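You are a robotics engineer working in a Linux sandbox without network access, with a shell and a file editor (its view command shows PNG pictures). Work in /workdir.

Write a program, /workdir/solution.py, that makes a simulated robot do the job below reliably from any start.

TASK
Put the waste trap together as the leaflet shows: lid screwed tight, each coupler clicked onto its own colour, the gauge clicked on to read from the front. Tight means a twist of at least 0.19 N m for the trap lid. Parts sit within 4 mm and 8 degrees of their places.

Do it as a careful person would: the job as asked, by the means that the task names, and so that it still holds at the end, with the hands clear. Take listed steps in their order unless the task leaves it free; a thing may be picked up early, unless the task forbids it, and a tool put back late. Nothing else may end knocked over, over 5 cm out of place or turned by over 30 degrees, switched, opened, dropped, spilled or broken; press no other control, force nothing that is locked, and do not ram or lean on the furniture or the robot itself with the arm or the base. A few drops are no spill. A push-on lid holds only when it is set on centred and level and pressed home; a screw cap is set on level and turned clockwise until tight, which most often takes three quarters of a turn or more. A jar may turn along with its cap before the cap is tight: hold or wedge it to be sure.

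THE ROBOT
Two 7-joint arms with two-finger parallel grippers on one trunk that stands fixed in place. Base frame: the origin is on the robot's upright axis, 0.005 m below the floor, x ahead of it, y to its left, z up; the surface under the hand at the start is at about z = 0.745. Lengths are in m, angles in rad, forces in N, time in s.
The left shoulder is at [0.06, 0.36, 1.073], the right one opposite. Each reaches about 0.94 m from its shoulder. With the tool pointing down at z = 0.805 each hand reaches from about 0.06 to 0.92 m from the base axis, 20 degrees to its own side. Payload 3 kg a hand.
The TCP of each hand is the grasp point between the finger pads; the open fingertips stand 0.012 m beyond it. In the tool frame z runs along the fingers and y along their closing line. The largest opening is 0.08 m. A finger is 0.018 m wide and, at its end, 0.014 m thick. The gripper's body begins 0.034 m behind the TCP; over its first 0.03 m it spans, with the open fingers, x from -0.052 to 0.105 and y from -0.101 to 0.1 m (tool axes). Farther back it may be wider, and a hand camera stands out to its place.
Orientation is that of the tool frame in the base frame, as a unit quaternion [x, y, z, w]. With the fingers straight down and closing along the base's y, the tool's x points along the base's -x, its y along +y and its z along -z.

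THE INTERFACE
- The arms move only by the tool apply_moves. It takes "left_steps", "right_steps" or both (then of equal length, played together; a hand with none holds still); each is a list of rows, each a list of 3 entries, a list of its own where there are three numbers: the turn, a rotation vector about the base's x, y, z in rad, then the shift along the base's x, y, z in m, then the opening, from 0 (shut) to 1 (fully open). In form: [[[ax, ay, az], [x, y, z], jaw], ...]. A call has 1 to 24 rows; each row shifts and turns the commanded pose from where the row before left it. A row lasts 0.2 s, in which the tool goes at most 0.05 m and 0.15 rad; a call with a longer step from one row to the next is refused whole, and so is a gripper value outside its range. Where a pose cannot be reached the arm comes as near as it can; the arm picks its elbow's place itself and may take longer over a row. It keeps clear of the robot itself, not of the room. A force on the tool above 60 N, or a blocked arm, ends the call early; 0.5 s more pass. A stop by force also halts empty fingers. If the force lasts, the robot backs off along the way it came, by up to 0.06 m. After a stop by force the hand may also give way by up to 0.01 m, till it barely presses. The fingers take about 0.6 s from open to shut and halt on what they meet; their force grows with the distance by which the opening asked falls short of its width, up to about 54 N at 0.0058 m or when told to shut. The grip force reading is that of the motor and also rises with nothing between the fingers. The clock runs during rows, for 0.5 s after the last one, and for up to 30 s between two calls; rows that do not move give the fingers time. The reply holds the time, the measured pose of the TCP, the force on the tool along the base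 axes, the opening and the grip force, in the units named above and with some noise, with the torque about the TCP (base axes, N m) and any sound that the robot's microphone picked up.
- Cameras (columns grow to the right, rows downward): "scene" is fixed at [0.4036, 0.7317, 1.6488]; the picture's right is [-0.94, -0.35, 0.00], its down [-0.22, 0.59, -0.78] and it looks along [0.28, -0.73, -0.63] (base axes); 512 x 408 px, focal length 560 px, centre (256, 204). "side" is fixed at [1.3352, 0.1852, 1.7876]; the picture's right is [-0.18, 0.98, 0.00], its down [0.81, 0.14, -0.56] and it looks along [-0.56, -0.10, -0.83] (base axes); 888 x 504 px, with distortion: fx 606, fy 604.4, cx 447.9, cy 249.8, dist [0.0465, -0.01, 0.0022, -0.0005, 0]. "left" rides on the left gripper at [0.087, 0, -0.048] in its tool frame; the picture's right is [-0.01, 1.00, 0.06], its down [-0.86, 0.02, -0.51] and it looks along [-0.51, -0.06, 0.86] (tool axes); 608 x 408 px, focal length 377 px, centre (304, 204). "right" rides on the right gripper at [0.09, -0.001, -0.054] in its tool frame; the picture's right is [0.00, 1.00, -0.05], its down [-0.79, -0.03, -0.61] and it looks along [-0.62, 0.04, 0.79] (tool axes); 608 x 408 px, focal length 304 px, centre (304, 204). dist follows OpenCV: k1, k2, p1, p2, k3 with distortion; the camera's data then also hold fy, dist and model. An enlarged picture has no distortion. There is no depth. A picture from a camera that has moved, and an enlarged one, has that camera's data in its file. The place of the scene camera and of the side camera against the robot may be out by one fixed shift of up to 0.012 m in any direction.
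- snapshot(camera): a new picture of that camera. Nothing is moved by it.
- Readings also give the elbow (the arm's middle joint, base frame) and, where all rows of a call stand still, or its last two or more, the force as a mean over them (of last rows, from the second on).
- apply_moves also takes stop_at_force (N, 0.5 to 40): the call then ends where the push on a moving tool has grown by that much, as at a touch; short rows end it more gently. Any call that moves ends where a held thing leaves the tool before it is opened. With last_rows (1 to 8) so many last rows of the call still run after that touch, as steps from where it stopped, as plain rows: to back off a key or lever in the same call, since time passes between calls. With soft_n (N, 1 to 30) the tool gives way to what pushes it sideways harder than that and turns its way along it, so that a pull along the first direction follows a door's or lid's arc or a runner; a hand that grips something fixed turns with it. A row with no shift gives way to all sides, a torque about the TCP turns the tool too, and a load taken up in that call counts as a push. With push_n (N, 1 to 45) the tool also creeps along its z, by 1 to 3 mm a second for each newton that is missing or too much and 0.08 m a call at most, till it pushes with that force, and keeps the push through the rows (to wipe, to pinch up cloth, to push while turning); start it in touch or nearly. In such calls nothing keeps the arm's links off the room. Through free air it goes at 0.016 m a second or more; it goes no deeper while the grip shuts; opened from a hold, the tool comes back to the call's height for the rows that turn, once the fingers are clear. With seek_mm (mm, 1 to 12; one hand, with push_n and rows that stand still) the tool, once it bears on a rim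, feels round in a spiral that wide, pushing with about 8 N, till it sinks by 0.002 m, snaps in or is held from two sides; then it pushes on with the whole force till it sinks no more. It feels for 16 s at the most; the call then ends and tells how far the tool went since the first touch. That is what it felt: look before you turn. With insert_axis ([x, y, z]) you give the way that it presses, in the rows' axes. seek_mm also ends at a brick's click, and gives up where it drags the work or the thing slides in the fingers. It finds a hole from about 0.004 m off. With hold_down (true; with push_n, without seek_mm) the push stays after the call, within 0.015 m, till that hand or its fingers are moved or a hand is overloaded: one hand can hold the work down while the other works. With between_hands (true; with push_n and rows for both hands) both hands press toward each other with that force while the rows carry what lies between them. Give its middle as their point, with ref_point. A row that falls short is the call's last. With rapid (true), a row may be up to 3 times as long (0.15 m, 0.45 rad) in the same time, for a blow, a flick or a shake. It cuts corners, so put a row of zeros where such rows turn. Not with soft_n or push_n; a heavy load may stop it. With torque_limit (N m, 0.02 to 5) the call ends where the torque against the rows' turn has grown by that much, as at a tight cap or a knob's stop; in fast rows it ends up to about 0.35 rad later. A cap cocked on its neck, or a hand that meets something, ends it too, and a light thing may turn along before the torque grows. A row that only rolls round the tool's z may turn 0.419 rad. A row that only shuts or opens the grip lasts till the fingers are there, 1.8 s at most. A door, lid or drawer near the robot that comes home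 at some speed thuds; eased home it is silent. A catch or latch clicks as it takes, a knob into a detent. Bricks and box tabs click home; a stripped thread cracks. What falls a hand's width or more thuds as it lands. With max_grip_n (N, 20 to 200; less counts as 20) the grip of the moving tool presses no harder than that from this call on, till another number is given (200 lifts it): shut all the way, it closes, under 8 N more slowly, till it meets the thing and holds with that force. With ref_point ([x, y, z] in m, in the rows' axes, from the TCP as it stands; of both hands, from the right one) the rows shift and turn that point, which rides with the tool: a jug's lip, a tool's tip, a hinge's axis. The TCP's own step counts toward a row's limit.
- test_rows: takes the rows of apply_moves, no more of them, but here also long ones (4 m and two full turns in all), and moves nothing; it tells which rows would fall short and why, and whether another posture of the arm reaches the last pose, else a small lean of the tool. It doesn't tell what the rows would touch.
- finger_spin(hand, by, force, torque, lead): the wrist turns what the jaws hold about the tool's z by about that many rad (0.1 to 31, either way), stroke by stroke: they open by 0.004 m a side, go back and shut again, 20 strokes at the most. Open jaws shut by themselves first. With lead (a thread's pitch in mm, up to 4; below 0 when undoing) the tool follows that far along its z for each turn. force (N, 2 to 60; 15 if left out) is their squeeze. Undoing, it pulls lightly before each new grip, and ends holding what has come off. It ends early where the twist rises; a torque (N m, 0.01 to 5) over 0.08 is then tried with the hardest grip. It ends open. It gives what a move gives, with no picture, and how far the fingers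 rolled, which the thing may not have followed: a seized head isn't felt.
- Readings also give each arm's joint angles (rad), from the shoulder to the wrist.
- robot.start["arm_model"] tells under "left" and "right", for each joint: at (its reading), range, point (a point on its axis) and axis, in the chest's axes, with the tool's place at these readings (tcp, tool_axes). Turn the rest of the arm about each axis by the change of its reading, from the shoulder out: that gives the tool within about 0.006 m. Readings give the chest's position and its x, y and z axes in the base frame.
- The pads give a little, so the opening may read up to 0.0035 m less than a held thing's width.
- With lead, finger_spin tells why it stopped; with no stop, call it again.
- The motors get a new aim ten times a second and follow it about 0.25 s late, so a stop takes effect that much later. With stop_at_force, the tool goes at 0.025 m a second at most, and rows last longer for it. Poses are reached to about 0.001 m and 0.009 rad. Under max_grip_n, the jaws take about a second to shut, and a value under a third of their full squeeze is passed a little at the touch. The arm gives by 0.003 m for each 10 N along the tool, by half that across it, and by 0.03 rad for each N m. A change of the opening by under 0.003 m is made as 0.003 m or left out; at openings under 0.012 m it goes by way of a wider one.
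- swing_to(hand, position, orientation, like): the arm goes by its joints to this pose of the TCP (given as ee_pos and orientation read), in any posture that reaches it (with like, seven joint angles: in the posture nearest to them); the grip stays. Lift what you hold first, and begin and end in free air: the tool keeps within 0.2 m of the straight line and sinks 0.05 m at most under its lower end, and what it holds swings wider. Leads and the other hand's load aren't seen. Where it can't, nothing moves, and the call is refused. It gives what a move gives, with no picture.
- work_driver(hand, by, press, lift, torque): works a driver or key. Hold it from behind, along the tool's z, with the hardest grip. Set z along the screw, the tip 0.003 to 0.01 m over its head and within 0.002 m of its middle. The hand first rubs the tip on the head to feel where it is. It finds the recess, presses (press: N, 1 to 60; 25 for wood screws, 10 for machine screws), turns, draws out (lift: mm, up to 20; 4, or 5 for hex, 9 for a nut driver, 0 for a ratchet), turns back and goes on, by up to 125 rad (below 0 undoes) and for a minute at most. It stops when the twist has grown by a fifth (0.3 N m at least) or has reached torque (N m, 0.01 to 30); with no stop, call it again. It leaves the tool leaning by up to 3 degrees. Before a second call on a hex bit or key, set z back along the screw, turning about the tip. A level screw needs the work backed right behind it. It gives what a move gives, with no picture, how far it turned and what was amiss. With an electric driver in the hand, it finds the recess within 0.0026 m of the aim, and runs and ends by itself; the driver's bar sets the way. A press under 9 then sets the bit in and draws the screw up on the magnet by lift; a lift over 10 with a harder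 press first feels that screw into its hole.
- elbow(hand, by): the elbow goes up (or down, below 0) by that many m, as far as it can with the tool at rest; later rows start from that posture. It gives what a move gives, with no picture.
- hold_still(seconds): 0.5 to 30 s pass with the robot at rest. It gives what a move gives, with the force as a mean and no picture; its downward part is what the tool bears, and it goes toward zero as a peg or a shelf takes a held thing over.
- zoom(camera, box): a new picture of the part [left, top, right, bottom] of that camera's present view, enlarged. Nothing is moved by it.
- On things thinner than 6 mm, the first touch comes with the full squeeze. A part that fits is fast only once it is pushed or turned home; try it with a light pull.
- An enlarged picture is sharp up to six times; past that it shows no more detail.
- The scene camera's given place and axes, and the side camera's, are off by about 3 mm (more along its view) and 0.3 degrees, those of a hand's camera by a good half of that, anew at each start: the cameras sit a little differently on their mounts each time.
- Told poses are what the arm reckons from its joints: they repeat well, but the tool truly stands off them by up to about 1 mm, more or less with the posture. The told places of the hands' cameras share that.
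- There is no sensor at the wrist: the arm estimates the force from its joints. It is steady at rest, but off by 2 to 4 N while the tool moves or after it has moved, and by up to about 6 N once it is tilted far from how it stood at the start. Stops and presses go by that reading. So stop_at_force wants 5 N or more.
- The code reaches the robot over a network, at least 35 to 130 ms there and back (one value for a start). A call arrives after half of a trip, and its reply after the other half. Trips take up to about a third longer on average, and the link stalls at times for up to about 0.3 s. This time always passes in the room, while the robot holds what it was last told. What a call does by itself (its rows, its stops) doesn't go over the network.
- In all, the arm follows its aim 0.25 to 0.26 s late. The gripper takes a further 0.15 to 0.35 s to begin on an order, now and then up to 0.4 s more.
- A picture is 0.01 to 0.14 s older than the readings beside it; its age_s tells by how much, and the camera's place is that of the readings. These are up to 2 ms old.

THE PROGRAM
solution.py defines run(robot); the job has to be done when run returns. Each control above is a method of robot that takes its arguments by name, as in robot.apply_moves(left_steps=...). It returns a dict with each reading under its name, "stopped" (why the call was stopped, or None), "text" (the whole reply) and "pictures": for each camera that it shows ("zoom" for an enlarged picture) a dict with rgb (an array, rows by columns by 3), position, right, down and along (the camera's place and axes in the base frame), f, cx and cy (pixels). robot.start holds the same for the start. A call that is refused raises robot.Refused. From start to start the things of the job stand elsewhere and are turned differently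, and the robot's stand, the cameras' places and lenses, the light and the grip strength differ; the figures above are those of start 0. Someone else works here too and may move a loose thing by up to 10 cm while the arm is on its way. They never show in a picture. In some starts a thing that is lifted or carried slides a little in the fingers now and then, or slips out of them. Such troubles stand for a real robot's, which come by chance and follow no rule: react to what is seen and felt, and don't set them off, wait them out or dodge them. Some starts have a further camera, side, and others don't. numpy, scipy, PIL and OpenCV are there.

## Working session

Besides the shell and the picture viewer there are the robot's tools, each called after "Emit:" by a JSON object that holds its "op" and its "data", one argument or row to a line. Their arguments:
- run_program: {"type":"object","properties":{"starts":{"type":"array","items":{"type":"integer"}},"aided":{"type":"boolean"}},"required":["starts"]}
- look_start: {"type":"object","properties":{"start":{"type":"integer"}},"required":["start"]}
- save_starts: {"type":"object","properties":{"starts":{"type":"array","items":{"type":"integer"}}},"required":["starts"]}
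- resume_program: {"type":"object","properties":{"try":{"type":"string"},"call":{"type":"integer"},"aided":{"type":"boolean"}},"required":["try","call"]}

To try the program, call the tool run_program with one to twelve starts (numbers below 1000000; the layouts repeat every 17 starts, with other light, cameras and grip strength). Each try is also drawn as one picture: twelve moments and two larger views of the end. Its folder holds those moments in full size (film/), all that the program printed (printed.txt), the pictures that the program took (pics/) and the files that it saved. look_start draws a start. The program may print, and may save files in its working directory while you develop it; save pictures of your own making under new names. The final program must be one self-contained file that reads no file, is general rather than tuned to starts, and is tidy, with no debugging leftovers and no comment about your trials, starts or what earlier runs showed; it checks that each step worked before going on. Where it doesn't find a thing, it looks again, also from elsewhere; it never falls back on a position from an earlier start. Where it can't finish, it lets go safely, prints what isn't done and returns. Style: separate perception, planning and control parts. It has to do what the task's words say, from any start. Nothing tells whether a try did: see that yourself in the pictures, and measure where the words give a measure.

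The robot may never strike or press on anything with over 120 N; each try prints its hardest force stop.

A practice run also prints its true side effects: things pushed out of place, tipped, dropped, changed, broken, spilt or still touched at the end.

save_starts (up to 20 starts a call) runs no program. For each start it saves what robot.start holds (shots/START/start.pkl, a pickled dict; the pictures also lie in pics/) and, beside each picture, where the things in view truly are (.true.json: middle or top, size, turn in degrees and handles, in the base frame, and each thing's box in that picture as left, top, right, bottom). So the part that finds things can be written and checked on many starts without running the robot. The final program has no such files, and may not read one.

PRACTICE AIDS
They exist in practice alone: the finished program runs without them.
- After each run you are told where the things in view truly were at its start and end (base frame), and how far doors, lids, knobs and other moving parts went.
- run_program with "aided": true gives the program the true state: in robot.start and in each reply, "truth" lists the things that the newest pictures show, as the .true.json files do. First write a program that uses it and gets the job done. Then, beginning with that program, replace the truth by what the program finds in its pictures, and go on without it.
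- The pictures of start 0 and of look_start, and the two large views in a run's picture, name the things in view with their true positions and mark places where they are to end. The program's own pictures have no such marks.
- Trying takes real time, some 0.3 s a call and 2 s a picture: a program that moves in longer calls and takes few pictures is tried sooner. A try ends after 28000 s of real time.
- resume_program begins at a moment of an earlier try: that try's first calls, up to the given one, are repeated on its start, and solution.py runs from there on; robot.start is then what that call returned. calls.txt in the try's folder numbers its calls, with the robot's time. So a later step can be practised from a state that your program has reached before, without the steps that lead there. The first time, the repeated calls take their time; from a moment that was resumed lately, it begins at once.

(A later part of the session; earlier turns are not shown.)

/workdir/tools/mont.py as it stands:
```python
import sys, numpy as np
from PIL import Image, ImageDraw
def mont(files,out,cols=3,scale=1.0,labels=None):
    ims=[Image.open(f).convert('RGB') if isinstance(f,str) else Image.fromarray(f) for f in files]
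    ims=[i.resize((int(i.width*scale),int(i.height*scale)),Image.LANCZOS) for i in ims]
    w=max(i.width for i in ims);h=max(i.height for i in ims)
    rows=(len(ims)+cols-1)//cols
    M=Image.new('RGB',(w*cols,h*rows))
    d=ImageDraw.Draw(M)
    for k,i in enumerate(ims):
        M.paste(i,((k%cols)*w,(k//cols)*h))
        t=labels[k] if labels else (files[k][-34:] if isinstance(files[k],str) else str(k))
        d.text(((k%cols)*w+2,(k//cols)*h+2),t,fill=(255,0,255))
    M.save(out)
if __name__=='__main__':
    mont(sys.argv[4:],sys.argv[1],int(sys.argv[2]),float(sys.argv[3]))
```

```bash
cd /workdir; cat dev/p5_planning.py dev/p6_control.py
```

```text
# ======================================================================================
# Planning: which arm takes a part, how the hand stands, and by which way it goes
# ======================================================================================

SIDES = ("left", "right")
SHOULDERS = {"left": np.array([0.06, 0.36, 1.073]), "right": np.array([0.06, -0.36, 1.073])}
UPPER_ARM, FOREARM, WRIST_OFFSET, TOOL_LENGTH = 0.327, 0.392, 0.088, 0.207
STRETCH, LEAST_BEND = 0.713, -0.25
ROLL_MIDDLE, ROLL_PLAY = {"left": -0.785, "right": 0.785}, 2.7
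HAND = [Block(22, 102, -60, -34), Block(32, 102, -125, -60), Block(12, 18, -88, -45, x=-40),
        Block(24, 22, -100, -38, x=90), Block(30, 20, -125, -75, x=60),
        Block(52, 72, -220, -120, y=-18)]
SPINS = np.linspace(0, 2 * np.pi, 36, False)
TILTS = np.linspace(-3.1, 3.1, 63)
GRIPS = np.array([[pose_of(tool_rotation(spin, tilt), np.zeros(3)) for spin in SPINS] for tilt in TILTS])
TRAY_FLOOR, TRAY_RIM = 4 * MM, 13 * MM
TOPPLED = 0.11


def corner(first, second, opposite):
    """The angle of a triangle between two of its sides."""
    return np.arccos(np.clip((first ** 2 + second ** 2 - opposite ** 2) / (2 * first * second), -1, 1))


class Posture:
    """How an arm stands, elbow up, with its tool at a pose."""

    def __init__(self, side, pose):
        along, camera = pose[:3, 2], pose[:3, 0]
        flange = pose[:3, 3] - TOOL_LENGTH * along - SHOULDERS[side]
        inward = -unit(flange - (flange @ along) * along)
        self.side, self.wrist = side, flange + WRIST_OFFSET * inward
        self.span = np.linalg.norm(self.wrist)
        self.bend = np.arccos(along @ self.wrist / self.span) - corner(FOREARM, self.span, UPPER_ARM)
        off_middle = wrap(np.arctan2(inward @ pose[:3, 1], inward @ camera) - ROLL_MIDDLE[side])
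        self.roll = ROLL_MIDDLE[side] + off_middle
        possible = abs(off_middle) < ROLL_PLAY and self.bend > LEAST_BEND
        self.spare = STRETCH - self.span if possible else -np.inf

    @property
    def joints(self):
        mirror = -1 if self.side == "left" else 1
        shoulder = np.arccos(self.wrist[2] / self.span) - corner(UPPER_ARM, self.span, FOREARM)
        elbow = np.pi - corner(UPPER_ARM, FOREARM, self.span)
        return np.array([mirror * heading(self.wrist), shoulder - 0.255, 0, elbow + 0.467, 0,
                         self.bend - 0.212, -mirror * self.roll])


def bearing(side, point):
    return heading(point - SHOULDERS[side])


def reach(side, point):
    return np.linalg.norm(point - SHOULDERS[side])


def nearest_side(point):
    return min(SIDES, key=lambda side: reach(side, point))


def wound_yaw(side, pose):
    """The tool's yaw, counted so that the way between two yaws avoids the wrist's stop."""
    about = bearing(side, pose[:3, 3]) + Posture(side, pose).roll
    return about + wrap(heading(pose[:3, 1]) - np.pi / 2 - about)


def within_reach(side, pose):
    """The pose, drawn toward the shoulder as far as the arm needs."""
    for _ in range(3):
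        spare = Posture(side, pose).spare
        if -np.inf < spare < 0:
            pose = shifted(pose, (spare - MM) * unit((pose[:3, 3] - SHOULDERS[side]) * [1, 1, 0]))
    return pose


class Hand:
    """The room that a hand takes at one opening."""

    def __init__(self, width):
        blocks = HAND + finger_blocks(width)
        self.shape = Shape(blocks)
        self.bounds = np.array([block.bounds for block in blocks], np.float32)
        self.corners = np.array([list(itertools.product(*bounds.T)) for bounds in self.bounds])

    def gaps(self, pose, points):
        """How near the points come to the hand's body, and to its fingers."""
        points = apply(inverse(pose), points).T.astype(np.float32)
        beyond = points - np.clip(points, self.bounds[:, 0, :, None], self.bounds[:, 1, :, None])
        gaps = np.sqrt((beyond ** 2).sum(1).min(1, initial=1.0))
        return gaps[:len(HAND)].min(), gaps[len(HAND):].min()

    def lowest(self, pose):
        """The height of the lowest point of the hand's body, and of its fingers."""
        heights = apply(pose, self.corners)[..., 2].min(1)
        return heights[:len(HAND)].min(), heights[len(HAND):].min()


class Room:
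    """What the hand has to keep clear of."""

    def __init__(self, bodies, table, failed_poses):
        self.points = np.vstack([np.empty((0, 3))] + [body.cloud for body in bodies])
        self.table, self.failed_poses = table, failed_poses
        self.tree = cKDTree(self.points[:, :2])

    def warning(self, pose):
        """How much a tool pose is like those that could not be taken."""
        return sum((pose[:3, 1] @ other[:3, 1]) ** 8 * (1 + (pose[:3, 0] @ other[:3, 0] > 0.98))
                   for other in self.failed_poses if np.linalg.norm((pose - other)[:3, 3]) < 0.02)

    def around(self, point):
        return self.points[self.tree.query_ball_point(point[:2], 0.17)]

    @cached_property
    def skyline(self):
        """For each centimetre of the table, the height of what stands there or close by."""
        heights = np.full((200, 200), self.table + TRAY_RIM)
        np.maximum.at(heights, self.cells(self.points), self.points[:, 2])
        return cv2.dilate(heights, np.ones((5, 5)))

    @staticmethod
    def cells(points):
        return tuple(np.clip(100 * points[:, :2] + [0, 100], 0, 199).astype(int).T)

    def headroom(self, points):
        return (points[:, 2] - self.skyline[self.cells(points)]).min()


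def route(side, start, goal, bulk, room, margin):
    """Waypoints up, over everything and to above the goal, for these points in the tool frame."""
    swing = wound_yaw(side, goal) - wound_yaw(side, start)
    rest = rotvec_of(turn(-UP * swing) @ goal[:3, :3] @ start[:3, :3].T)
    shift = goal[:3, 3] - start[:3, 3]
    count = 1 + int(max(np.hypot(swing, np.linalg.norm(rest)) / 0.13, np.linalg.norm(shift) / 0.035))
    path = [within_reach(side, pose_of(turn(UP * swing * share) @ turn(rest * share) @ start[:3, :3],
                                       start[:3, 3] + shift * share))
            for share in np.linspace(0, 1, count + 1)]
    level = max(pose[2, 3] - room.headroom(apply(pose, bulk)) for pose in path) + margin
    return [shifted(pose, UP * max(0.0, level - pose[2, 3])) for pose in path]


def viewing_pose(camera, rotation, point, distance, aside=0.0):
    """The tool pose from which its camera has the point at this distance and this far aside."""
    return pose_of(rotation, point - rotation @ apply(camera, [aside, 0, distance]))


def poses_around(side, camera, point, room, count):
    """Tool poses for views of a point from sides that differ as much as the arm allows."""
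    bulk, poses = Hand(0.08).shape.cloud, []
    for index, (roll, tilt) in enumerate(itertools.product(np.linspace(-1.6, 1.6, 9), (-0.35, 0, 0.3))):
        rotation = tool_rotation(bearing(side, point) + roll, tilt)
        pose = viewing_pose(camera, rotation, point, 0.2, 0.06 * (-1) ** index)
        pose = shifted(pose, UP * max(0.0, 0.02 - room.headroom(apply(pose, bulk))))
        if Posture(side, pose).spare > 0:
            poses.append(pose)
    chosen = poses[:1]
    while 0 < len(chosen) < min(count, len(poses)):
        chosen.append(max(poses, key=lambda pose: min(np.linalg.norm(pose - other) for other in chosen)))
    return sorted(chosen, key=lambda pose: wound_yaw(side, pose))


def opening_for(part, scale):
    return min(0.08, (part.girth * scale + 20) * MM)


def grasps_on(part, body):
    """The tool poses that grip a body, by tilt and by spin, with the fingertips off the ground."""
    from_top = part.tips * body.scale + 11 * np.cos(TILTS) + 9 * np.abs(np.sin(TILTS))
    grips = GRIPS.copy()
    grips[..., 2, 3] = np.where(np.abs(TILTS) < 1.8, from_top, 18)[:, None] * MM
    poses = body.pose @ grips
    fingers = Hand(opening_for(part, body.scale)).corners[len(HAND):].reshape(-1, 3)
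    lowest = (poses[..., 2, :3] @ fingers.T).min(-1) + poses[..., 2, 3]
    lift = np.maximum(0, body.cloud[:, 2].min() + 2 * MM - lowest)
    poses[..., :3, 3] += lift[..., None] * (UP - poses[..., :3, 1] * poses[..., 2:3, 1])
    return poses


def pose_costs(side, poses, part, body, room, slant=0.15):
    """How awkward each tool pose is for holding a body.

    The cost is infinite where the pose cannot be taken, or where its closing line slants too much.
    """
    hand, others, own = Hand(opening_for(part, body.scale)), room.around(body.middle), body.cloud
    costs = np.full(poses.shape[:-2], np.inf)
    off_axis = np.linalg.norm(body.local(poses[..., :3, 3])[..., :2], axis=-1)
    usable = (np.abs(poses[..., 2, 1]) < slant) & (poses[..., 2, 2] < -0.55) & (off_axis < 12 * MM)
    for index in zip(*np.nonzero(usable)):
        pose = poses[index]
        posture = Posture(side, pose)
        if posture.spare < 0:
            continue
        (body_gap, finger_gap), body_low = hand.gaps(pose, others), hand.lowest(pose)[0]
        gap = min(body_gap, 3.5 * finger_gap, 2 * hand.gaps(pose, own)[0],
                  0.6 * (body_low - room.table - TRAY_FLOOR))
        if gap > 2 * MM:
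            costs[index] = (2 * max(0.0, 1 - gap / 0.015) ** 2 + room.warning(pose)
                            + 0.3 * max(0.0, 1 - posture.spare / 0.015) + 0.01 * abs(posture.roll)
                            + 2 * (1 + pose[2, 2]) + 0.3 * max(0.0, -pose[2, 0]) + 3 * abs(pose[2, 1]))
    return costs


def grip_costs(side, part, body, room, slant=0.15):
    """The cost of each grip on a body, by tilt and by spin."""
    squareness = np.maximum(0, 1 - np.abs(np.sin(TILTS[:, None])) / 0.29) ** 2
    return pose_costs(side, grasps_on(part, body), part, body, room, slant) + part.catches * squareness


@dataclass
class Transfer:
    """One arm takes a part with a grip and brings it to its seat or to a stopover."""
    cost: float = np.inf
    side: str = ""
    grip: tuple = ()
    stopover: np.ndarray = None

    def grasp(self, part, body):
        return grasps_on(part, body)[self.grip]


def cheapest(transfers):
    return min(transfers, key=lambda transfer: transfer.cost, default=Transfer())


def join(side, taking, putting, keyed, stopover=None):
    """The best grip for both ends of a way; unless keyed, the part may end spun about its axis."""
    costs = taking + (putting if keyed else putting.min(1, keepdims=True))
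    tilt, spin = np.unravel_index(costs.argmin(), costs.shape)
    if stopover is not None and not keyed:
        stopover = spun(stopover, SPINS[putting[tilt].argmin()] - SPINS[spin])
    return Transfer(costs.min(), side, (tilt, spin), stopover)


def plan_direct(part, body, seat, room):
    return cheapest(join(side, grip_costs(side, part, body, room),
                         grip_costs(side, part, body.at(seat), room), part.keyed) for side in SIDES)


def plan_relay(part, body, seat, room, spots):
    """The first leg of the best way that leads over one of the spots, for a new grip there."""
    taking = {side: grip_costs(side, part, body, room) for side in SIDES}
    putting = {side: grip_costs(side, part, body.at(seat), room) for side in SIDES}
    transfers = []
    for spot in spots:
        there = {side: grip_costs(side, part, body.at(standing(spot)), room) for side in SIDES}
        for index, yaw in enumerate(SPINS):
            turned = {side: np.roll(there[side], -index, axis=1) for side in SIDES}
            first = cheapest(join(side, taking[side], turned[side], True) for side in SIDES)
            second = cheapest(join(side, turned[side], putting[side], part.keyed) for side in SIDES)
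            transfers.append(replace(first, cost=first.cost + second.cost, stopover=standing(spot, yaw)))
    return cheapest(transfers)


def plan_righting(part, body, room, spots):
    """The first leg of the best way to stand a toppled part up, laying it down anew if need be."""
    def releases(spot, lean, yaw, onward):
        """The ways to let go so that the part tips into this attitude."""
        poses = [(body.resting(spot, lean + tip, yaw).pose, onward + 4 * tip) for tip in (0, 0.14, 0.26, 0.36)]
        return [(side, pose, cost + grip_costs(side, part, body.at(pose), room, 0.01))
                for pose, cost in poses for side in SIDES if np.isfinite(cost)]

    def leg(start, ends, slant=0.55):
        taking = {side: grip_costs(side, part, start, room, slant) for side in SIDES}
        return cheapest(join(side, taking[side], putting, False, pose) for side, pose, putting in ends)

    places = list(itertools.product(spots, SPINS[::3]))
    upright = [end for spot, yaw in places for end in releases(spot, 0.12, yaw, 0.0)]
    best = leg(body, upright)
    if best.cost < 5:
        return best
    lying = []
    for spot, yaw in places:
        onward = leg(body.resting(spot, np.pi / 2, yaw), upright, 0.01).cost
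        lying += releases(spot, np.pi / 2, yaw, onward + 1)
    return cheapest([best, leg(body, lying)])


def plan_put(side, tool, part, load, seat, room):
    """The seat, spun as suits the hand best where the part allows; load is in the tool frame."""
    seats = [spun(seat, spin) for spin in (SPINS[:1] if part.keyed else SPINS)]
    goals = np.array(seats) @ inverse(load.pose)
    swings = np.abs([wound_yaw(side, goal) - wound_yaw(side, tool) for goal in goals])
    costs = pose_costs(side, goals, part, load.at(seat), room) + 0.025 * swings ** 2
    return seats[costs.argmin()] if np.isfinite(costs.min()) else None


def plan_stroke(part, lid, room):
    """The arm and grip that can turn the lid farthest clockwise, and by how much."""
    best, longest, step = Transfer(), 0.0, SPINS[1]
    for side in SIDES:
        costs = grip_costs(side, part, lid, room)
        for tilt, spin in zip(*np.nonzero(np.isfinite(costs))):
            ahead = np.append(costs[tilt, spin - np.arange(25)], np.inf)
            length = (np.isinf(ahead).argmax() - 1) * step
            cost = 4 * ahead[np.isfinite(ahead)].mean() + 2 / (length + 0.01)
            if length > 0 and cost < best.cost:
                best, longest = Transfer(cost, side, (tilt, spin)), length
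    return best, longest


def farthest_reach(spot):
    return max(reach(side, spot) for side in SIDES)


def spots_between(points, level):
    """Places among the points, those that both arms reach best first."""
    hull = cv2.convexHull(np.array(points, np.float32)[:, :2].copy())
    spots = [np.array([x, y, level])
             for x, y in itertools.product(*(np.arange(low, high, 0.015) for low, high in WORK_AREA))
             if cv2.pointPolygonTest(hull, (x, y), True) > -0.04]
    return sorted(spots, key=farthest_reach)


# ======================================================================================
# Control: moves, grips and pictures of one arm
# ======================================================================================

COMPLIANCE = 0.55 * MM
TOUCH_FORCE = 7.0


class Link:
    """The calls to the robot, its newest readings, and whether a push fit was last heard going home."""

    def __init__(self, robot):
        self.robot, self.readings, self.clicked = robot, robot.start, False

    def call(self, control, **arguments):
        try:
            reply = getattr(self.robot, control)(**arguments)
        except self.robot.Refused as refusal:
            raise Trouble(f"{control} was refused: {refusal}") from refusal
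        if "left_ee_pos" in reply:
            self.readings = reply
        for line in reply["text"].splitlines():
            for sound in re.findall("snap|click|pop", line) if line.startswith("heard") else ():
                self.clicked = sound != "pop"
        return reply


class Arm:
    def __init__(self, link, side):
        self.link, self.side, self.mount = link, side, Mount()
        self.camera = inverse(self.pose) @ View(link.readings["pictures"][side], self.mount).told
        self.aim = self.pose[:3, 3]
        self.jaw, self.tare, self.bumps = 1.0, 0.0, 0
        self.load, self.load_width, self.slipped = None, 0.0, False

    def reading(self, name):
        return self.link.readings[f"{self.side}_{name}"]

    @property
    def pose(self):
        return pose_of(Rotation.from_quat(self.reading("orientation")).as_matrix(),
                       self.reading("ee_pos"))

    @property
    def width(self):
        return self.reading("width")

    @property
    def push(self):
        return self.reading("contact_force")[2] - self.tare

    @property
    def twist(self):
        return self.reading("moment")[2]

    @property
    def held(self):
        return self.load.at(self.pose @ self.load.pose)

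    @held.setter
    def held(self, body):
        self.load = body.at(inverse(self.pose) @ body.pose)

    @property
    def bulk(self):
        return np.vstack([Hand(self.width).shape.cloud] + ([self.load.cloud] if self.load else []))

    def play(self, steps, **options):
        """Plays (turn, shift) steps, and tells why they were cut short, if they were."""
        for first in range(0, len(steps), 24):
            rows = [[list(map(float, rotvec)), list(map(float, shift)), self.jaw]
                    for rotvec, shift in steps[first:first + 24]]
            reply = self.link.call("apply_moves", **{f"{self.side}_steps": rows}, **options)
            self.aim = self.aim + np.sum([row[1] for row in rows], axis=0)
            if reply["stopped"] or "out of reach" in reply["text"]:
                strain = self.push * COMPLIANCE if self.push > TOUCH_FORCE else 0.0
                self.aim = self.pose[:3, 3] - UP * strain
            self.mind_load(reply)
            if reply["stopped"]:
                return reply["stopped"]
        return None

    def mind_load(self, reply):
        if self.load and not self.slipped:
            self.slipped = "left the tool" in reply["text"] or self.width < self.load_width - 8 * MM
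            if self.slipped:
                raise Trouble("it slipped out of the fingers")

    def follow(self, poses, pace=0.04, turn_pace=0.14, **options):
        steps = []
        for last, pose in zip([self.pose] + poses, poses):
            rotvec, shift = rotvec_of(pose[:3, :3] @ last[:3, :3].T), pose[:3, 3] - last[:3, 3]
            count = 1 + int(max(np.linalg.norm(rotvec) / turn_pace, np.linalg.norm(shift) / pace,
                                -shift[2] / 0.02))
            steps += [(rotvec / count, shift / count)] * count
        return self.play(steps + [np.zeros((2, 3))], **options)

    def move(self, poses, **options):
        """A move through free air."""
        stopped = self.follow(poses, **options)
        self.bumps += bool(stopped)
        if stopped and self.bumps > 1:
            raise Hopeless(f"the {self.side} arm keeps meeting something")
        if stopped or np.linalg.norm(self.pose[:3, 3] - poses[-1][:3, 3]) > 0.01:
            raise Trouble(stopped or "the arm fell short")
        self.aim = self.pose[:3, 3]

    def swing(self, goal):
        reply = self.link.call("swing_to", hand=self.side, position=goal[:3, 3].tolist(),
                               orientation=Rotation.from_matrix(goal[:3, :3]).as_quat().tolist(),
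                               like=Posture(self.side, goal).joints.tolist())
        self.aim = self.pose[:3, 3]
        self.mind_load(reply)
        if reply["stopped"]:
            raise Trouble(reply["stopped"])

    def travel(self, goal, room):
        """Goes over everything to the goal: by the joints where a straight way may twist the arm."""
        goal = within_reach(self.side, goal)
        path = route(self.side, self.pose, goal, self.bulk, room, 0.015)
        joints = np.array([Posture(self.side, pose).joints for pose in path])
        if joints[:, 1].min() < 0.15 or abs(self.reading("joint angles")[0] - joints[0, 0]) > 0.9:
            path = route(self.side, self.pose, goal, self.bulk, room, 0.06)
            if path[0][2, 3] > self.pose[2, 3] + MM:
                self.move(path[:1])
            self.swing(path[-1])
            path = []
        if path or self.pose[2, 3] > goal[2, 3] + 2 * MM:
            self.move(path + [goal])

    def hover(self, goal, room):
        """Travels to the goal, or to as far above it as it takes to stay over everything."""
        goal = within_reach(self.side, goal)
        self.travel(shifted(goal, UP * max(0.0, 0.015 - room.headroom(apply(goal, self.bulk)))), room)

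    def rise(self, height):
        self.move([shifted(self.pose, UP * height)], pace=0.02)

    def lower(self, goal):
        """Goes down slowly and stops at a touch; tells how far above the goal that was."""
        self.tare, self.aim = self.tare + self.push, self.pose[:3, 3]
        self.follow([goal], pace=3 * MM, stop_at_force=TOUCH_FORCE)
        return self.pose[2, 3] - goal[2, 3]

    def press(self, force):
        """Bears down, aiming toward the shoulder by as much as the arm bends away from it."""
        way = -UP - 0.23 * unit((self.pose[:3, 3] - SHOULDERS[self.side]) * [1, 1, 0])
        depth = np.clip((force - self.push) * COMPLIANCE, -9 * MM, 9 * MM)
        self.follow([shifted(self.pose, depth * way)], pace=3 * MM)

    def seek(self):
        """Feels round for the opening that the load rests beside."""
        self.play([np.zeros((2, 3))] * 2, push_n=10, seek_mm=3, insert_axis=[0.0, 0.0, -1.0])
        self.aim = self.pose[:3, 3] - UP * max(0.0, self.push) * COMPLIANCE

    def feel_down(self, goal, slack):
        """Lowers the load, feeling for the way past each rim; tells whether it got near the goal."""
        gap = self.lower(goal)
        for _ in range(2):
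            if gap > slack:
                self.seek()
                self.relax()
                gap = self.lower(shifted(self.pose, UP * (goal[2, 3] - self.pose[2, 3])))
        self.relax()
        return gap <= slack

    def rock(self, angle):
        """Bears down and rocks from one finger to the other, which peels off a caught pad."""
        self.press(15)
        self.follow([turned_about(self.pose, each * self.pose[:3, 0], self.pose[:3, 3])
                     for each in (angle, -angle, 0)], turn_pace=0.08)
        self.relax()

    def relax(self):
        """Takes back the part of the aim that only strains the arm."""
        strain = self.pose[:3, 3] - self.aim
        if np.linalg.norm(strain) > 1.5 * MM:
            self.follow([shifted(self.pose, strain)], pace=0.01)

    def open(self, width):
        self.jaw, self.load = min(1.0, float(width) / 0.08), None
        self.play([np.zeros((2, 3))])

    def release(self):
        if self.jaw == 0:
            self.relax()
            self.open(self.width + 0.014)

    def close(self, squeeze):
        self.jaw = 0.0
        self.play([np.zeros((2, 3))] * 2, max_grip_n=squeeze)

    def carry(self, body):
        """Takes note that the fingers, which centre and square what they grip, hold this body."""
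        in_hand = inverse(self.pose) @ body.pose
        in_hand = turned_about(in_hand, np.cross([0, in_hand[1, 2], 0], in_hand[:3, 2]), np.zeros(3))
        self.load = body.at(shifted(in_hand, [0, -in_hand[1, 3], 0]))
        self.load_width, self.slipped = self.width, False

    def view_of(self, picture, blockers):
        return View(picture, self.mount, [Body(Shape(finger_blocks(self.width)), self.pose), *blockers])

    def snapshot(self, blockers=()):
        return self.view_of(self.link.call("snapshot", camera=self.side)["pictures"][self.side], blockers)

    def zoom(self, body, blockers=()):
        """An enlarged picture of where the body should be."""
        lens = View(self.link.robot.start["pictures"][self.side], self.mount)
        lens.told = self.pose @ self.camera
        pixels = np.clip(lens.project(body.cloud), 0, lens.size)
        span = np.ptp(pixels, axis=0) + 0.03 / lens.pixel_size(body.middle)
        half = lens.size / 2 * np.clip((span / lens.size).max(), 0.2, 1.0)
        middle = np.clip((pixels.min(0) + pixels.max(0)) / 2, half, lens.size - half)
        box = np.round([*(middle - half), *(middle + half)]).astype(int).tolist()
        return self.view_of(self.link.call("zoom", camera=self.side, box=box)["pictures"]["zoom"], blockers)
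```

```bash
cd /workdir; cat dev/debug.py tools/build.sh tools/sum.sh tools/lib.py
```

```text
# ---------------- debug wrapper ----------------
import pickle, time, traceback, functools
np.set_printoptions(precision=1, suppress=True, linewidth=200)
_N={'holder':'waste trap holder','jar':'waste jar','ball':'float ball','basket':'strainer basket','filter':'pleated filter','lid':'trap lid','red coupler':'hose coupler','white coupler':'hose coupler','gauge':'vacuum gauge'}
class _D: calls=0; truth=[]; f=None; t=0; views=[]; pics=0; fits=[]; t0=0
def _log(*a):
    if _D.f is None: _D.f=open('log.txt','w')
    print('%d %.0fs'%(_D.calls,_D.t),*a,file=_D.f,flush=True)
def _nm(b): return next((n for n,s in SHAPES.items() if s is b.shape),'?')
def _err(b):
    n=_nm(b); n={'jar in pocket':'jar','ball behind glass':'ball','filter top':'filter'}.get(n,n)
    c=b.world(UP*SHAPES[n].height/2); ts=[t for t in _D.truth if t['name']==_N[n]]
    if not ts: return 'at %s y%.0f'%(c*1000,np.degrees(yaw_of(b.pose)))
    t=min(ts,key=lambda t:np.linalg.norm(c-t['centre']))
    return 'err %s'%((c-t['centre'])*1000)+(' dy%.1f'%np.degrees(wrap(yaw_of(b.pose)-np.radians(t['yaw']))) if n in('holder','jar','lid','gauge') else '')+(' lean %.1f/%s'%(np.degrees(lean_of(b.pose)),t['tilt']) if t['tilt'] or lean_of(b.pose)>0.01 else '')
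def _draw(view,b,tag):
    g=view.rgb.copy(); s=Sighting(b,view)
    if len(s.points):
        for u,o in zip(view.project(s.points),s.edge_agreement(s.points,0.7*MM)>0.25): cv2.circle(g,tuple(np.round(u*16).astype(int).tolist()),22,(0,255,0) if o else (255,0,255),-1,cv2.LINE_AA,4)
    cv2.imwrite('v%04d_%s.jpg'%(_D.calls,tag.replace(' ','')),g[...,::-1])
def _hook(owner,name):
    def deco(g):
        old=owner[name] if isinstance(owner,dict) else getattr(owner,name)
        def new(*a,**k): return g(old,*a,**k)
        owner.__setitem__(name,new) if isinstance(owner,dict) else setattr(owner,name,new)
    return deco
@_hook(Link,'call')
def _(old,s,c,**k):
    r=old(s,c,**k); _D.calls+=1; _D.t=r.get('time_s',_D.t)
    if r.get('pictures'): _D.truth=r.get('truth') or []; _D.pics+=1
    x=[l[:150] for l in r['text'].split('\n') if not l.startswith(('left_','right_','chest','time_s','left joints','right joints','stops so','taken')) and 'as much as was asked' not in l]
    if x and c in('apply_moves','swing_to'): _log('   !',x)
    return r
@_hook(globals(),'fit')
def _(old,b,v,*a,**k):
    f=old(b,v,*a,**k); _D.fits.append((f,v,b)); _D.fits=_D.fits[-4:]; return f
def _dump(tag):
    f,v,b=_D.fits[-1]
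    pickle.dump(dict(body=(_nm(b),b.pose,b.scale),truth=_D.truth,views=[(w.rgb,w.pose,w.focal,w.centre,[(_nm(o),o.pose,o.scale,o.shape.solids[0].y if _nm(o)=='?' else 0) for o in w.blockers]) for w in v]),open('d%04d_%s.pkl'%(_D.calls,tag.replace(' ','')),'wb'))
@_hook(globals(),'find')
def _(old,a,v,*r,**k):
    f=old(a,v,*r,**k); _log('  find',_nm(f.body),'q%.2f'%f.quality,f.body.middle*1000,'lean %.0f'%np.degrees(lean_of(f.body.pose))); return f
@_hook(Scene,'search')
def _(old,s,name,v):
    if name in s.bodies:
        _D.fits.append((None,v,s.bodies[name])); _dump('search%d'%len(v)); pickle.dump(({n:(b.pose,b.scale) for n,b in s.bodies.items()},s.table),open('s%04d.pkl'%_D.calls,'wb'))
    return old(s,name,v)
@_hook(globals(),'calibrate')
def _(old,b,v,m):
    f=old(b,v,m); _log('  calib',_nm(b),len(v),'q%.2f s%.3f'%(f.quality,f.body.scale),m.error[:3,3]*1000,rotvec_of(m.error[:3,:3])*1000,_err(f.body)); return f
@_hook(Scene,'look')
def _(old,s,arm,name,views,*a,**k):
    n=len(views)
    try: return old(s,arm,name,views,*a,**k)
    finally:
        if len(views)>n:
            f=_D.fits[-1][0]; j=judge(f.body,views[-1:]); _draw(views[-1],f.body,name)
            if min(f.quality,j.quality)<0.55: _dump(name)
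            _log('  look',name,len(views),'e%.2f c%.2f last%.2f sh%.2f'%(f.edges,f.colour,j.quality,Sighting(f.body,views[-1]).share),_err(f.body))
        else: _log('  look',name,'hidden')
@_hook(globals(),'settled')
def _(old,g,v):
    f=old(g,v); _D.fits.append((f,v,g))
    for i,w in enumerate(v): _draw(w,f.body,'insp%d'%i)
    _dump('insp'); _log('  INSPECT',_nm(g),f.presence>SURE,'%.2f'%f.quality,_err(f.body)); return f
@_hook(Job,'peel_off_lid')
def _(old,s,arm):
    old(s,arm); f=_D.fits[-1][0]; _log('  peel q%.2f gap %.1f'%(f.presence,1000*(arm.width/2-abs(apply(inverse(arm.pose),f.body.middle)[1])-f.body.shape.radius*f.body.scale)),'lean %.2f'%np.arccos(-arm.pose[2,2]))
@_hook(Scene,'look_at_load')
def _(old,s,arm,*a,**k):
    b=arm.held
    try: return old(s,arm,*a,**k)
    finally:
        f,v,b0=_D.fits[-1]; _draw(v[0],replace(arm.held,shape=s.imprint),'load'); _D.fits.append((f,v,b)); q=(judge(b0,v).edges,f.edges)
        if min(q)<0.6: _dump('load')
        _log('  load q%.2f/%.2f'%q,_nm(b),len(s.imprint.points),'moved',(arm.held.middle-b.middle)*1000,_err(arm.held))
def _state(a): return 'F%s tw%.2f w%.1f z%.1f strain%s q1 %.1f'%(np.array(a.reading('contact_force')),a.twist,a.width*1000,a.pose[2,3]*1000,(a.pose[:3,3]-a.aim)*1000,a.reading('joint angles')[0]-Posture(a.side,a.pose).joints[0])
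for _n in ('lower','press','seek','close','rock'):
    @_hook(Arm,_n)
    def _(old,s,*a,_n=_n,**k):
        r=old(s,*a,**k); _log('  ',_n,(s.pose[:3,3]-a[0][:3,3])*1000 if _n=='lower' else '',_state(s)); return r
@_hook(Job,'twist_lid')
def _(old,s,arm,ang,**k):
    y=wound_yaw(arm.side,arm.pose); r=old(s,arm,ang,**k); _log('   twist %.2f'%(y-wound_yaw(arm.side,arm.pose)),_state(arm)); return r
@_hook(Job,'plan')
def _(old,s,p):
    t=old(s,p); _log('PLAN',p.name,t.side,'tilt %.1f cost %.1f'%(TILTS[t.grip[0]],t.cost),'' if t.stopover is None else 'via %s lean %.0f'%(t.stopover[:2,3]*1000,np.degrees(lean_of(t.stopover)))); return t
@_hook(Job,'check')
def _(old,s,p,*a,**k):
    try: return old(s,p,*a,**k)
    finally:
        o=inverse(s.scene.seat(p))@s.scene.bodies[p.name].pose; _log('CHECK',p.name,o[:3,3]*1000,'yaw %.1f'%np.degrees(yaw_of(o)))
@_hook(Trouble,'__init__')
def _(old,s,*a): old(s,*a); _log('TROUBLE',*a)
@_hook(globals(),'run')
def _(old,robot):
    t=time.time(); c=time.process_time()
    try: old(robot)
    except Exception: _log(traceback.format_exc()); print('CRASH',traceback.format_exc()[-400:])
    _log('END pics',_D.pics,'real %.0f cpu %.0f'%(time.time()-t,time.process_time()-c))
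#!/bin/bash
cd /workdir; cat $(ls dev/p[0-9]*.py | LC_ALL=C sort) > solution.py; [ "$1" = final ] || cat dev/debug.py >> solution.py; python3 -c "import ast;ast.parse(open('solution.py').read())"; wc -l solution.py
#!/bin/bash
# summary of a run number
for d in $(ls -d /workdir/runs/$1_start* | sort -V); do echo "== $(basename $d) (L$(( ${d##*start} % 17 ))): $(grep -c CHECK $d/log.txt) checks; $(grep END $d/log.txt); $(grep -o 'tight with [0-9.]*' $d/printed.txt); $(tail -1 $d/printed.txt)"; grep -E "TROUBLE|INSPECT|Traceback|thud|crack" $d/log.txt | grep -v "INSPECT holder True" | cut -c1-${2:-130} | head -${3:-8}; done
import sys,pickle,time,glob
sys.path.insert(0,'/workdir/tools')
from mont import mont
src=''.join(open(f).read() for f in sorted(glob.glob('/workdir/dev/p[0-9]*.py')))
open('/workdir/tmp/whole.py','w').write(src)
sys.path.insert(0,'/workdir/tmp')
from whole import *
import whole
np.set_printoptions(precision=4,suppress=True,linewidth=160)
NAMES={'waste trap holder':'holder','waste jar':'jar','float ball':'ball','strainer basket':'basket','pleated filter':'filter','trap lid':'lid','red':'red coupler','white':'white coupler','vacuum gauge':'gauge'}
def draw(view,bodies,edges=False,k=1):
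    g=view.rgb.copy()
    if edges: p=view.edges[0]; g[p[:,1],p[:,0]]=(255,255,0)
    g=cv2.resize(g,None,fx=k,fy=k)
    for b in bodies:
        s=Sighting(b,view)
        if not len(s.points): continue
        ok=s.edge_agreement(s.points,0.7*MM)>0.25
        for u,o in zip(view.project(s.points),ok): cv2.circle(g,tuple(np.round(((u+.5)*k-.5)*16).astype(int)),20,(0,255,0) if o else (255,0,255),-1,cv2.LINE_AA,4)
    return g
def dataset(path):
    D,T=pickle.load(open(path,'rb')); M={h:Mount() for h in('left','right')}; V={}
    for d in D:
        v=View(d['pic'],M[d['hand']],[Body(Shape(finger_blocks(d['w'])),pose_of(d['R'],d['p']))]); v.hand=d['hand']
        V.setdefault(NAMES.get(d['tag'],d['tag']),[]).append(v)
    C=sorted([k for k in T if isinstance(k,tuple)],key=lambda k:k[1])
    if C: T['white'],T['red']=T[C[0]],T[C[-1]]
    s=T['waste trap holder']['size'][0]/0.170
    B={NAMES[n]:Body(SHAPES[NAMES[n]],standing(np.array(t['centre'])-s*SHAPES[NAMES[n]].middle,np.radians(t['yaw'])),s) for n,t in T.items() if n in NAMES}
    return V,B,M
TN={'holder':'waste trap holder','jar':'waste jar','ball':'float ball','basket':'strainer basket','filter':'pleated filter','lid':'trap lid','red coupler':'hose coupler','white coupler':'hose coupler','gauge':'vacuum gauge'}
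def load_dump(path):
    d=pickle.load(open(path,'rb')); n,pose,s=d['body']; V=[]
    for rgb,p,f,c,bl in d['views']:
        B=[]
        for m,bp,bs,y in bl:
            B.append(Body(SHAPES[m],bp,bs) if m!='?' else Body(Shape(finger_blocks(2*(abs(y)-7.5)*MM)),bp))
        V.append(View(dict(rgb=rgb,right=p[:3,0],down=p[:3,1],along=p[:3,2],position=p[:3,3],f=f,cx=c[0]+.5,cy=c[1]+.5),Mount(),B))
    b=Body(SHAPES[n],pose,s)
    base={'jar in pocket':'jar','ball behind glass':'ball','filter top':'filter'}.get(n,n)
    ts=[t for t in d['truth'] if t['name']==TN[base]]
    t=min(ts,key=lambda t:np.linalg.norm(b.middle-t['centre'])) if ts else None
    return n,b,V,t,d
```

```bash
cd /workdir; grep -H "load q.* gauge" runs/033_*/log.txt runs/038_*/log.txt runs/044_*/log.txt | cut -c1-170; grep -n "gauge" runs/044_start123/log.txt | head -30 | cut -c1-170; tail -60 runs/044_start123/calls.txt | head -5; ls runs/044_start123 | head -20
```

```text
runs/038_start104/log.txt:375 656s   load q0.91/0.90 gauge 126 moved [0. 0. 0.] err [-0.4  0.3 -0.7] dy0.4
runs/038_start104/log.txt:410 720s   load q0.94/0.96 gauge 80 moved [0. 0. 0.] err [ 0.5 -0.2  0.2] dy-0.2 lean 0.1/1
runs/038_start112/log.txt:326 555s   load q0.99/0.99 gauge 75 moved [0. 0. 0.] err [0.4 0.5 0.6] dy-0.1
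runs/038_start112/log.txt:360 618s   load q0.95/0.97 gauge 90 moved [0. 0. 0.] err [-0.4  0.9  0.9] dy0.1
runs/038_start117/log.txt:336 536s   load q0.96/0.99 gauge 77 moved [0. 0. 0.] err [ 0.5 -0.2 -1.4] dy0.0
runs/038_start117/log.txt:370 596s   load q0.91/0.95 gauge 113 moved [0. 0. 0.] err [0.1 0.1 0.6] dy0.1
runs/038_start118/log.txt:411 660s   load q0.93/0.97 gauge 121 moved [0. 0. 0.] err [-0.5  0.1  0.7] dy0.4
runs/038_start118/log.txt:446 724s   load q0.96/0.94 gauge 73 moved [0. 0. 0.] err [-0.1 -0.9  0.5] dy-0.1
runs/038_start119/log.txt:348 593s   load q0.94/0.95 gauge 87 moved [0. 0. 0.] err [-0.3  0.1  1.6] dy-0.3
runs/038_start120/log.txt:435 785s   load q0.80/0.95 gauge 84 moved [-0.1  0.1 -0.5] err [-0.1 -0.2  0.6] dy0.4
runs/038_start121/log.txt:343 578s   load q0.96/0.94 gauge 100 moved [0. 0. 0.] err [ 0.  -0.5 -0.1] dy-3.8
runs/038_start121/log.txt:377 638s   load q0.83/0.94 gauge 122 moved [0.5 0.  0.2] err [-0.1 -0.8  1.2] dy-0.7
runs/038_start122/log.txt:344 578s   load q1.00/1.00 gauge 77 moved [0. 0. 0.] err [-0.  -0.7 -0.2] dy-0.4
runs/038_start123/log.txt:357 566s   load q0.89/0.92 gauge 89 moved [0. 0. 0.] err [0.4 0.2 0.1] dy0.7
runs/038_start123/log.txt:392 627s   load q0.93/0.93 gauge 78 moved [0. 0. 0.] err [0.2 1.1 0.6] dy0.1
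runs/038_start124/log.txt:371 616s   load q0.92/0.93 gauge 117 moved [0. 0. 0.] err [-0.1  0.9  0.2] dy0.5
runs/038_start125/log.txt:321 557s   load q0.88/0.88 gauge 92 moved [0. 0. 0.] err [-0.3 -0.4  1. ] dy-0.5
runs/038_start127/log.txt:297 510s   load q0.95/0.96 gauge 98 moved [0. 0. 0.] err [ 0.1 -0.1  0.4] dy0.5
runs/038_start127/log.txt:431 820s   load q0.95/0.94 gauge 122 moved [0. 0. 0.] err [-0.2 -0.9  0.2] dy-0.3 lean 50.6/51
runs/038_start127/log.txt:481 914s   load q0.87/0.89 gauge 125 moved [0. 0. 0.] err [ 0.3 -0.8  0.7] dy-0.5 lean 51.1/51
runs/038_start127/log.txt:531 1009s   load q0.88/0.90 gauge 131 moved [0. 0. 0.] err [-0.4  0.2  0.7] dy0.1 lean 50.7/51
runs/038_start127/log.txt:581 1102s   load q0.55/0.89 gauge 124 moved [-0.2  0.6  0.2] err [ 0.2 -0.5  0.3] dy-0.2 lean 51.2/51
runs/038_start127/log.txt:631 1193s   load q0.88/0.92 gauge 124 moved [0. 0. 0.] err [-0.1 -0.2  0.3] dy-0.3 lean 50.4/51
runs/038_start127/log.txt:681 1283s   load q0.88/0.88 gauge 125 moved [0. 0. 0.] err [-0.1  0.2  0.9] dy-0.5 lean 50.4/51
runs/038_start127/log.txt:731 1375s   load q0.88/0.93 gauge 124 moved [0. 0. 0.] err [-0.6 -0.6  0.7] dy0.2 lean 51.1/51
runs/038_start127/log.txt:781 1465s   load q0.95/0.94 gauge 117 moved [0. 0. 0.] err [-0.1 -0.   0.1] dy0.0 lean 51.3/51
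runs/038_start127/log.txt:831 1557s   load q0.83/0.92 gauge 123 moved [0. 0. 0.] err [ 0.6 -0.6 -0.2] dy-0.1 lean 51.1/51
runs/038_start127/log.txt:881 1648s   load q0.90/0.92 gauge 124 moved [0. 0. 0.] err [ 0.6 -0.9  0.2] dy0.4 lean 50.9/51
runs/044_start123/log.txt:355 581s   load q0.88/0.90 gauge 87 moved [0. 0. 0.] err [-0.6  1.3 -0.5] dy0.8
runs/044_start123/log.txt:390 643s   load q0.96/0.95 gauge 78 moved [0. 0. 0.] err [0.2 1.8 0.2] dy-6.8
runs/044_start301/log.txt:416 690s   load q0.90/0.94 gauge 116 moved [0. 0. 0.] err [0.8 1.4 1. ] dy0.3
runs/044_start303/log.txt:461 768s   load q0.93/0.92 gauge 118 moved [0. 0. 0.] err [-0.6  0.   0.2] dy-0.3
runs/044_start305/log.txt:396 699s   load q0.69/0.97 gauge 95 moved [-0.4 -0.3 -0.4] err [-0.1 -0.5  0.1] dy-0.1
runs/044_start305/log.txt:439 781s   load q0.47/0.97 gauge 79 moved [-0.6  0.4  0. ] err [-0.5 -0.5 -0.1] dy-0.3
runs/044_start307/log.txt:400 670s   load q0.90/0.93 gauge 107 moved [0. 0. 0.] err [ 0.6 -0.3 -0. ] dy0.1
runs/044_start310/log.txt:419 765s   load q0.58/0.92 gauge 98 moved [ 0.  -0.3 -0.6] err [ 0.8 -0.2  0.2] dy0.8 lean 0.4/1
runs/044_start310/log.txt:454 831s   load q0.81/0.92 gauge 85 moved [ 0.1 -0.4  0.6] err [ 0.3 -0.2  0.6] dy0.6 lean 0.2/1
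3:9 12s   find gauge q0.88 [ 815.4 -190.2  759.8] lean 0
8:21 35s   find gauge q0.85 [ 820.  -190.9  754.5] lean 0
208:343 553s PLAN gauge right tilt -0.2 cost 1.0 via [630.  75.] lean 0
209:346 562s   look gauge 1 e0.97 c0.78 last0.97 sh1.00 err [-0.4  0.1  0.6] dy0.0
210:348 565s   look gauge 2 e0.99 c0.82 last0.99 sh1.00 err [-0.7 -0.3 -0.4] dy0.5
212:350 569s   look gauge 3 e0.98 c0.83 last1.00 sh0.73 err [-0.7 -0.2 -0.1] dy0.5
214:355 581s   load q0.88/0.90 gauge 87 moved [0. 0. 0.] err [-0.6  1.3 -0.5] dy0.8
216:373 610s   INSPECT gauge True 0.98 err [-0.2  1.3  0.7] dy0.4
217:373 610s PLAN gauge left tilt -0.1 cost 0.9 
218:376 621s   look gauge 1 e0.96 c0.85 last0.96 sh1.00 err [0.1 1.5 0.9] dy-0.1
219:378 624s   look gauge 2 e0.96 c0.85 last0.97 sh1.00 err [0.1 1.5 0.7] dy-0.1
221:380 628s   look gauge 3 e0.96 c0.86 last0.97 sh0.62 err [0.1 1.5 0.9] dy-0.1
226:390 643s   load q0.96/0.95 gauge 78 moved [0. 0. 0.] err [0.2 1.8 0.2] dy-6.8
231:399 659s   look gauge 1 e0.98 c0.80 last0.98 sh1.00 err [0.4 1.4 1.2] dy-0.1 lean 1.3/0
234:421 699s   INSPECT gauge True 0.94 err [-0.1  1.9  0.6] dy0.4
235:425 714s   look gauge 1 e0.96 c0.75 last0.96 sh1.00 err [0.2 1.8 0.9] dy0.4
236:427 717s   look gauge 2 e0.96 c0.76 last0.96 sh0.80 err [0.1 1.9 0.7] dy0.4
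238:429 720s   look gauge 3 e0.96 c0.79 last0.96 sh0.70 err [0.2 1.8 0.8] dy0.4
248:440 734s   look gauge 1 e0.98 c0.80 last0.98 sh1.00 err [0.5 0.9 0.5] dy0.4
249:442 736s   look gauge 2 e0.99 c0.80 last1.00 sh1.00 err [0.5 0.9 0.8] dy0.4
251:442 736s CHECK gauge [1.1 0.2 1. ] yaw 8.5
253:464 776s   INSPECT gauge True 0.96 err [-0.1  1.1  0.5] dy0.4
254:465 776s   look gauge 1 e0.98 c0.89 last0.98 sh1.00 err [-0.4  1.1  0.5] dy0.4
255:467 783s   look gauge 2 e0.99 c0.87 last0.99 sh1.00 err [-0.5  1.   0.7] dy0.4
257:467 783s CHECK gauge [ 0.3 -0.6  0.9] yaw 8.5
259:488 821s   INSPECT gauge True 0.96 err [0.  1.3 0.2] dy0.4
260:489 821s   look gauge 1 e0.99 c0.88 last0.99 sh1.00 err [-0.2  1.   0.7] dy0.4
261:491 828s   look gauge 2 e0.98 c0.85 last0.98 sh1.00 err [-0.3  1.   0.7] dy0.4
263:491 828s CHECK gauge [ 0.7 -0.5  0.9] yaw 8.5
265:512 866s   INSPECT gauge True 0.95 err [0.  1.2 0.6] dy0.4
602 1035.2 s zoom
603 1038.0 s apply_moves
604 1038.1 s zoom
605 1040.6 s apply_moves
606 1040.7 s zoom
calls.txt
d0373_insp.pkl
d0412_insp.pkl
d0421_insp.pkl
d0455_insp.pkl
d0464_insp.pkl
d0479_insp.pkl
d0488_insp.pkl
d0503_insp.pkl
d0512_insp.pkl
d0527_insp.pkl
d0536_insp.pkl
d0551_insp.pkl
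d0560_insp.pkl
d0575_insp.pkl
d0584_insp.pkl
d0599_insp.pkl
d0608_insp.pkl
d0623_insp.pkl
d0632_insp.pkl
```

```bash
cd /workdir; sed -n 217,250p runs/044_start123/log.txt | cut -c1-170; ls runs/044_start123/pics | grep -E "^(37[6-9]|38|39)"; python3 tools/mont.py tmp/m.png 3 0.7 runs/044_start123/pics/380_zoom.png runs/044_start123/pics/382_zoom.png runs/044_start123/pics/390_zoom.png runs/044_start301/pics/416_zoom.png runs/044_start305/pics/439_zoom.png runs/044_start310/pics/454_zoom.png
```

```text
373 610s PLAN gauge left tilt -0.1 cost 0.9 
376 621s   look gauge 1 e0.96 c0.85 last0.96 sh1.00 err [0.1 1.5 0.9] dy-0.1
378 624s   look gauge 2 e0.96 c0.85 last0.97 sh1.00 err [0.1 1.5 0.7] dy-0.1
379 628s    lower [ 0.1 -0.1 -0.4] F[ 1.6 -0.6  0.6] tw0.24 w63.2 z761.6 strain[ 0.1 -0.1 -0.4] q1 0.4
380 628s   look gauge 3 e0.96 c0.86 last0.97 sh0.62 err [0.1 1.5 0.9] dy-0.1
381 632s    close  F[ 1.6 -0.5  0.7] tw0.22 w42.2 z761.6 strain[ 0.1 -0.1 -0.4] q1 0.4
385 639s   look holder 1 e0.75 c0.97 last0.75 sh0.78 err [-0.6  2.3 -1.3] dy0.3
387 641s   look holder 2 e0.75 c0.87 last0.73 sh0.87 err [0.6 1.1 0.6] dy0.3
389 643s   look holder 3 e0.76 c0.83 last0.80 sh0.75 err [0.8 1.3 0.7] dy0.3
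390 643s   load q0.96/0.95 gauge 78 moved [0. 0. 0.] err [0.2 1.8 0.2] dy-6.8
392 647s    lower [-0.1  0.  10.8] F[-1.4 -0.1 -1.1] tw0.13 w41.8 z829.3 strain[0. 0. 0.] q1 -0.0
393 652s    ! ['the left tool went since the first touch: [-0.0025, -0.0007, 0.0005]', 'stopped in row 2 (left hand): it sank and bears again, or is held from two sides; 
393 652s    seek  F[ 3.2 -2.   1.2] tw0.10 w41.8 z823.9 strain[0.  0.  0.6] q1 -0.0
394 653s    lower [0.2 0.  5.4] F[ 2.3 -1.1  1.4] tw0.10 w41.8 z823.9 strain[0. 0. 0.] q1 -0.0
399 659s   look gauge 1 e0.98 c0.80 last0.98 sh1.00 err [0.4 1.4 1.2] dy-0.1 lean 1.3/0
399 659s TROUBLE it has not clicked
412 682s   INSPECT holder True 0.75 err [-0.7  2.4 -0.4] dy-0.2
421 699s   INSPECT gauge True 0.94 err [-0.1  1.9  0.6] dy0.4
425 714s   look gauge 1 e0.96 c0.75 last0.96 sh1.00 err [0.2 1.8 0.9] dy0.4
427 717s   look gauge 2 e0.96 c0.76 last0.96 sh0.80 err [0.1 1.9 0.7] dy0.4
428 720s    lower [0.2 0.  0.3] F[ 1.3  0.3 -0.8] tw0.20 w19.8 z842.5 strain[0.2 0.  0.3] q1 0.0
429 720s   look gauge 3 e0.96 c0.79 last0.96 sh0.70 err [0.2 1.8 0.8] dy0.4
430 723s    close  F[ 1.4  0.2 -0.7] tw0.21 w0.0 z842.4 strain[0.2 0.  0.2] q1 0.0
431 724s    press  F[ 0.2 -1.8  3.9] tw0.09 w0.0 z840.8 strain[ 0.9 -0.2  2.9] q1 0.0
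431 724s PUSH lean 0.10
432 725s    press  F[ 1.3 -1.9  9.2] tw0.12 w0.0 z840.8 strain[ 1.7 -0.4  7.5] q1 0.0
433 726s    press  F[ 1.8 -2.4 13.9] tw0.09 w0.0 z840.7 strain[ 2.4 -0.7 11.8] q1 0.0
434 728s    press  F[-0.6 -2.  18.8] tw0.14 w0.0 z839.6 strain[ 2.1 -0.9 15.2] q1 0.0
435 729s    press  F[-0.8 -1.3 25.8] tw0.09 w0.0 z839.6 strain[ 3.4 -1.3 19.9] q1 0.0
436 730s    ! ['heard: snap']
436 730s    press  F[ 2.4 -2.2 29.9] tw0.03 w0.0 z839.5 strain[ 4.7 -1.6 23.3] q1 0.0
440 734s   look gauge 1 e0.98 c0.80 last0.98 sh1.00 err [0.5 0.9 0.5] dy0.4
442 736s   look gauge 2 e0.99 c0.80 last1.00 sh1.00 err [0.5 0.9 0.8] dy0.4
442 736s TROUBLE it does not sit right
377_left.json
377_left.png
379_left.json
379_left.png
382_right.json
382_right.png
384_right.json
384_right.png
387_zoom.json
387_zoom.png
389_zoom.json
389_zoom.png
391_zoom.json
391_zoom.png
393_zoom.json
393_zoom.png
397_zoom.json
397_zoom.pngTraceback (most recent call last):
  File "/workdir/tools/mont.py", line 16, in <module>
    mont(sys.argv[4:],sys.argv[1],int(sys.argv[2]),float(sys.argv[3]))
    ~~~~^^^^^^^^^^^^^^^^^^^^^^^^^^^^^^^^^^^^^^^^^^^^^^^^^^^^^^^^^^^^^^
  File "/workdir/tools/mont.py", line 4, in mont
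    ims=[Image.open(f).convert('RGB') if isinstance(f,str) else Image.fromarray(f) for f in files]
         ~~~~~~~~~~^^^
    fp = builtins.open(filename, "rb")
FileNotFoundError: [Errno 2] No such file or directory: 'runs/044_start123/pics/380_zoom.png'
```

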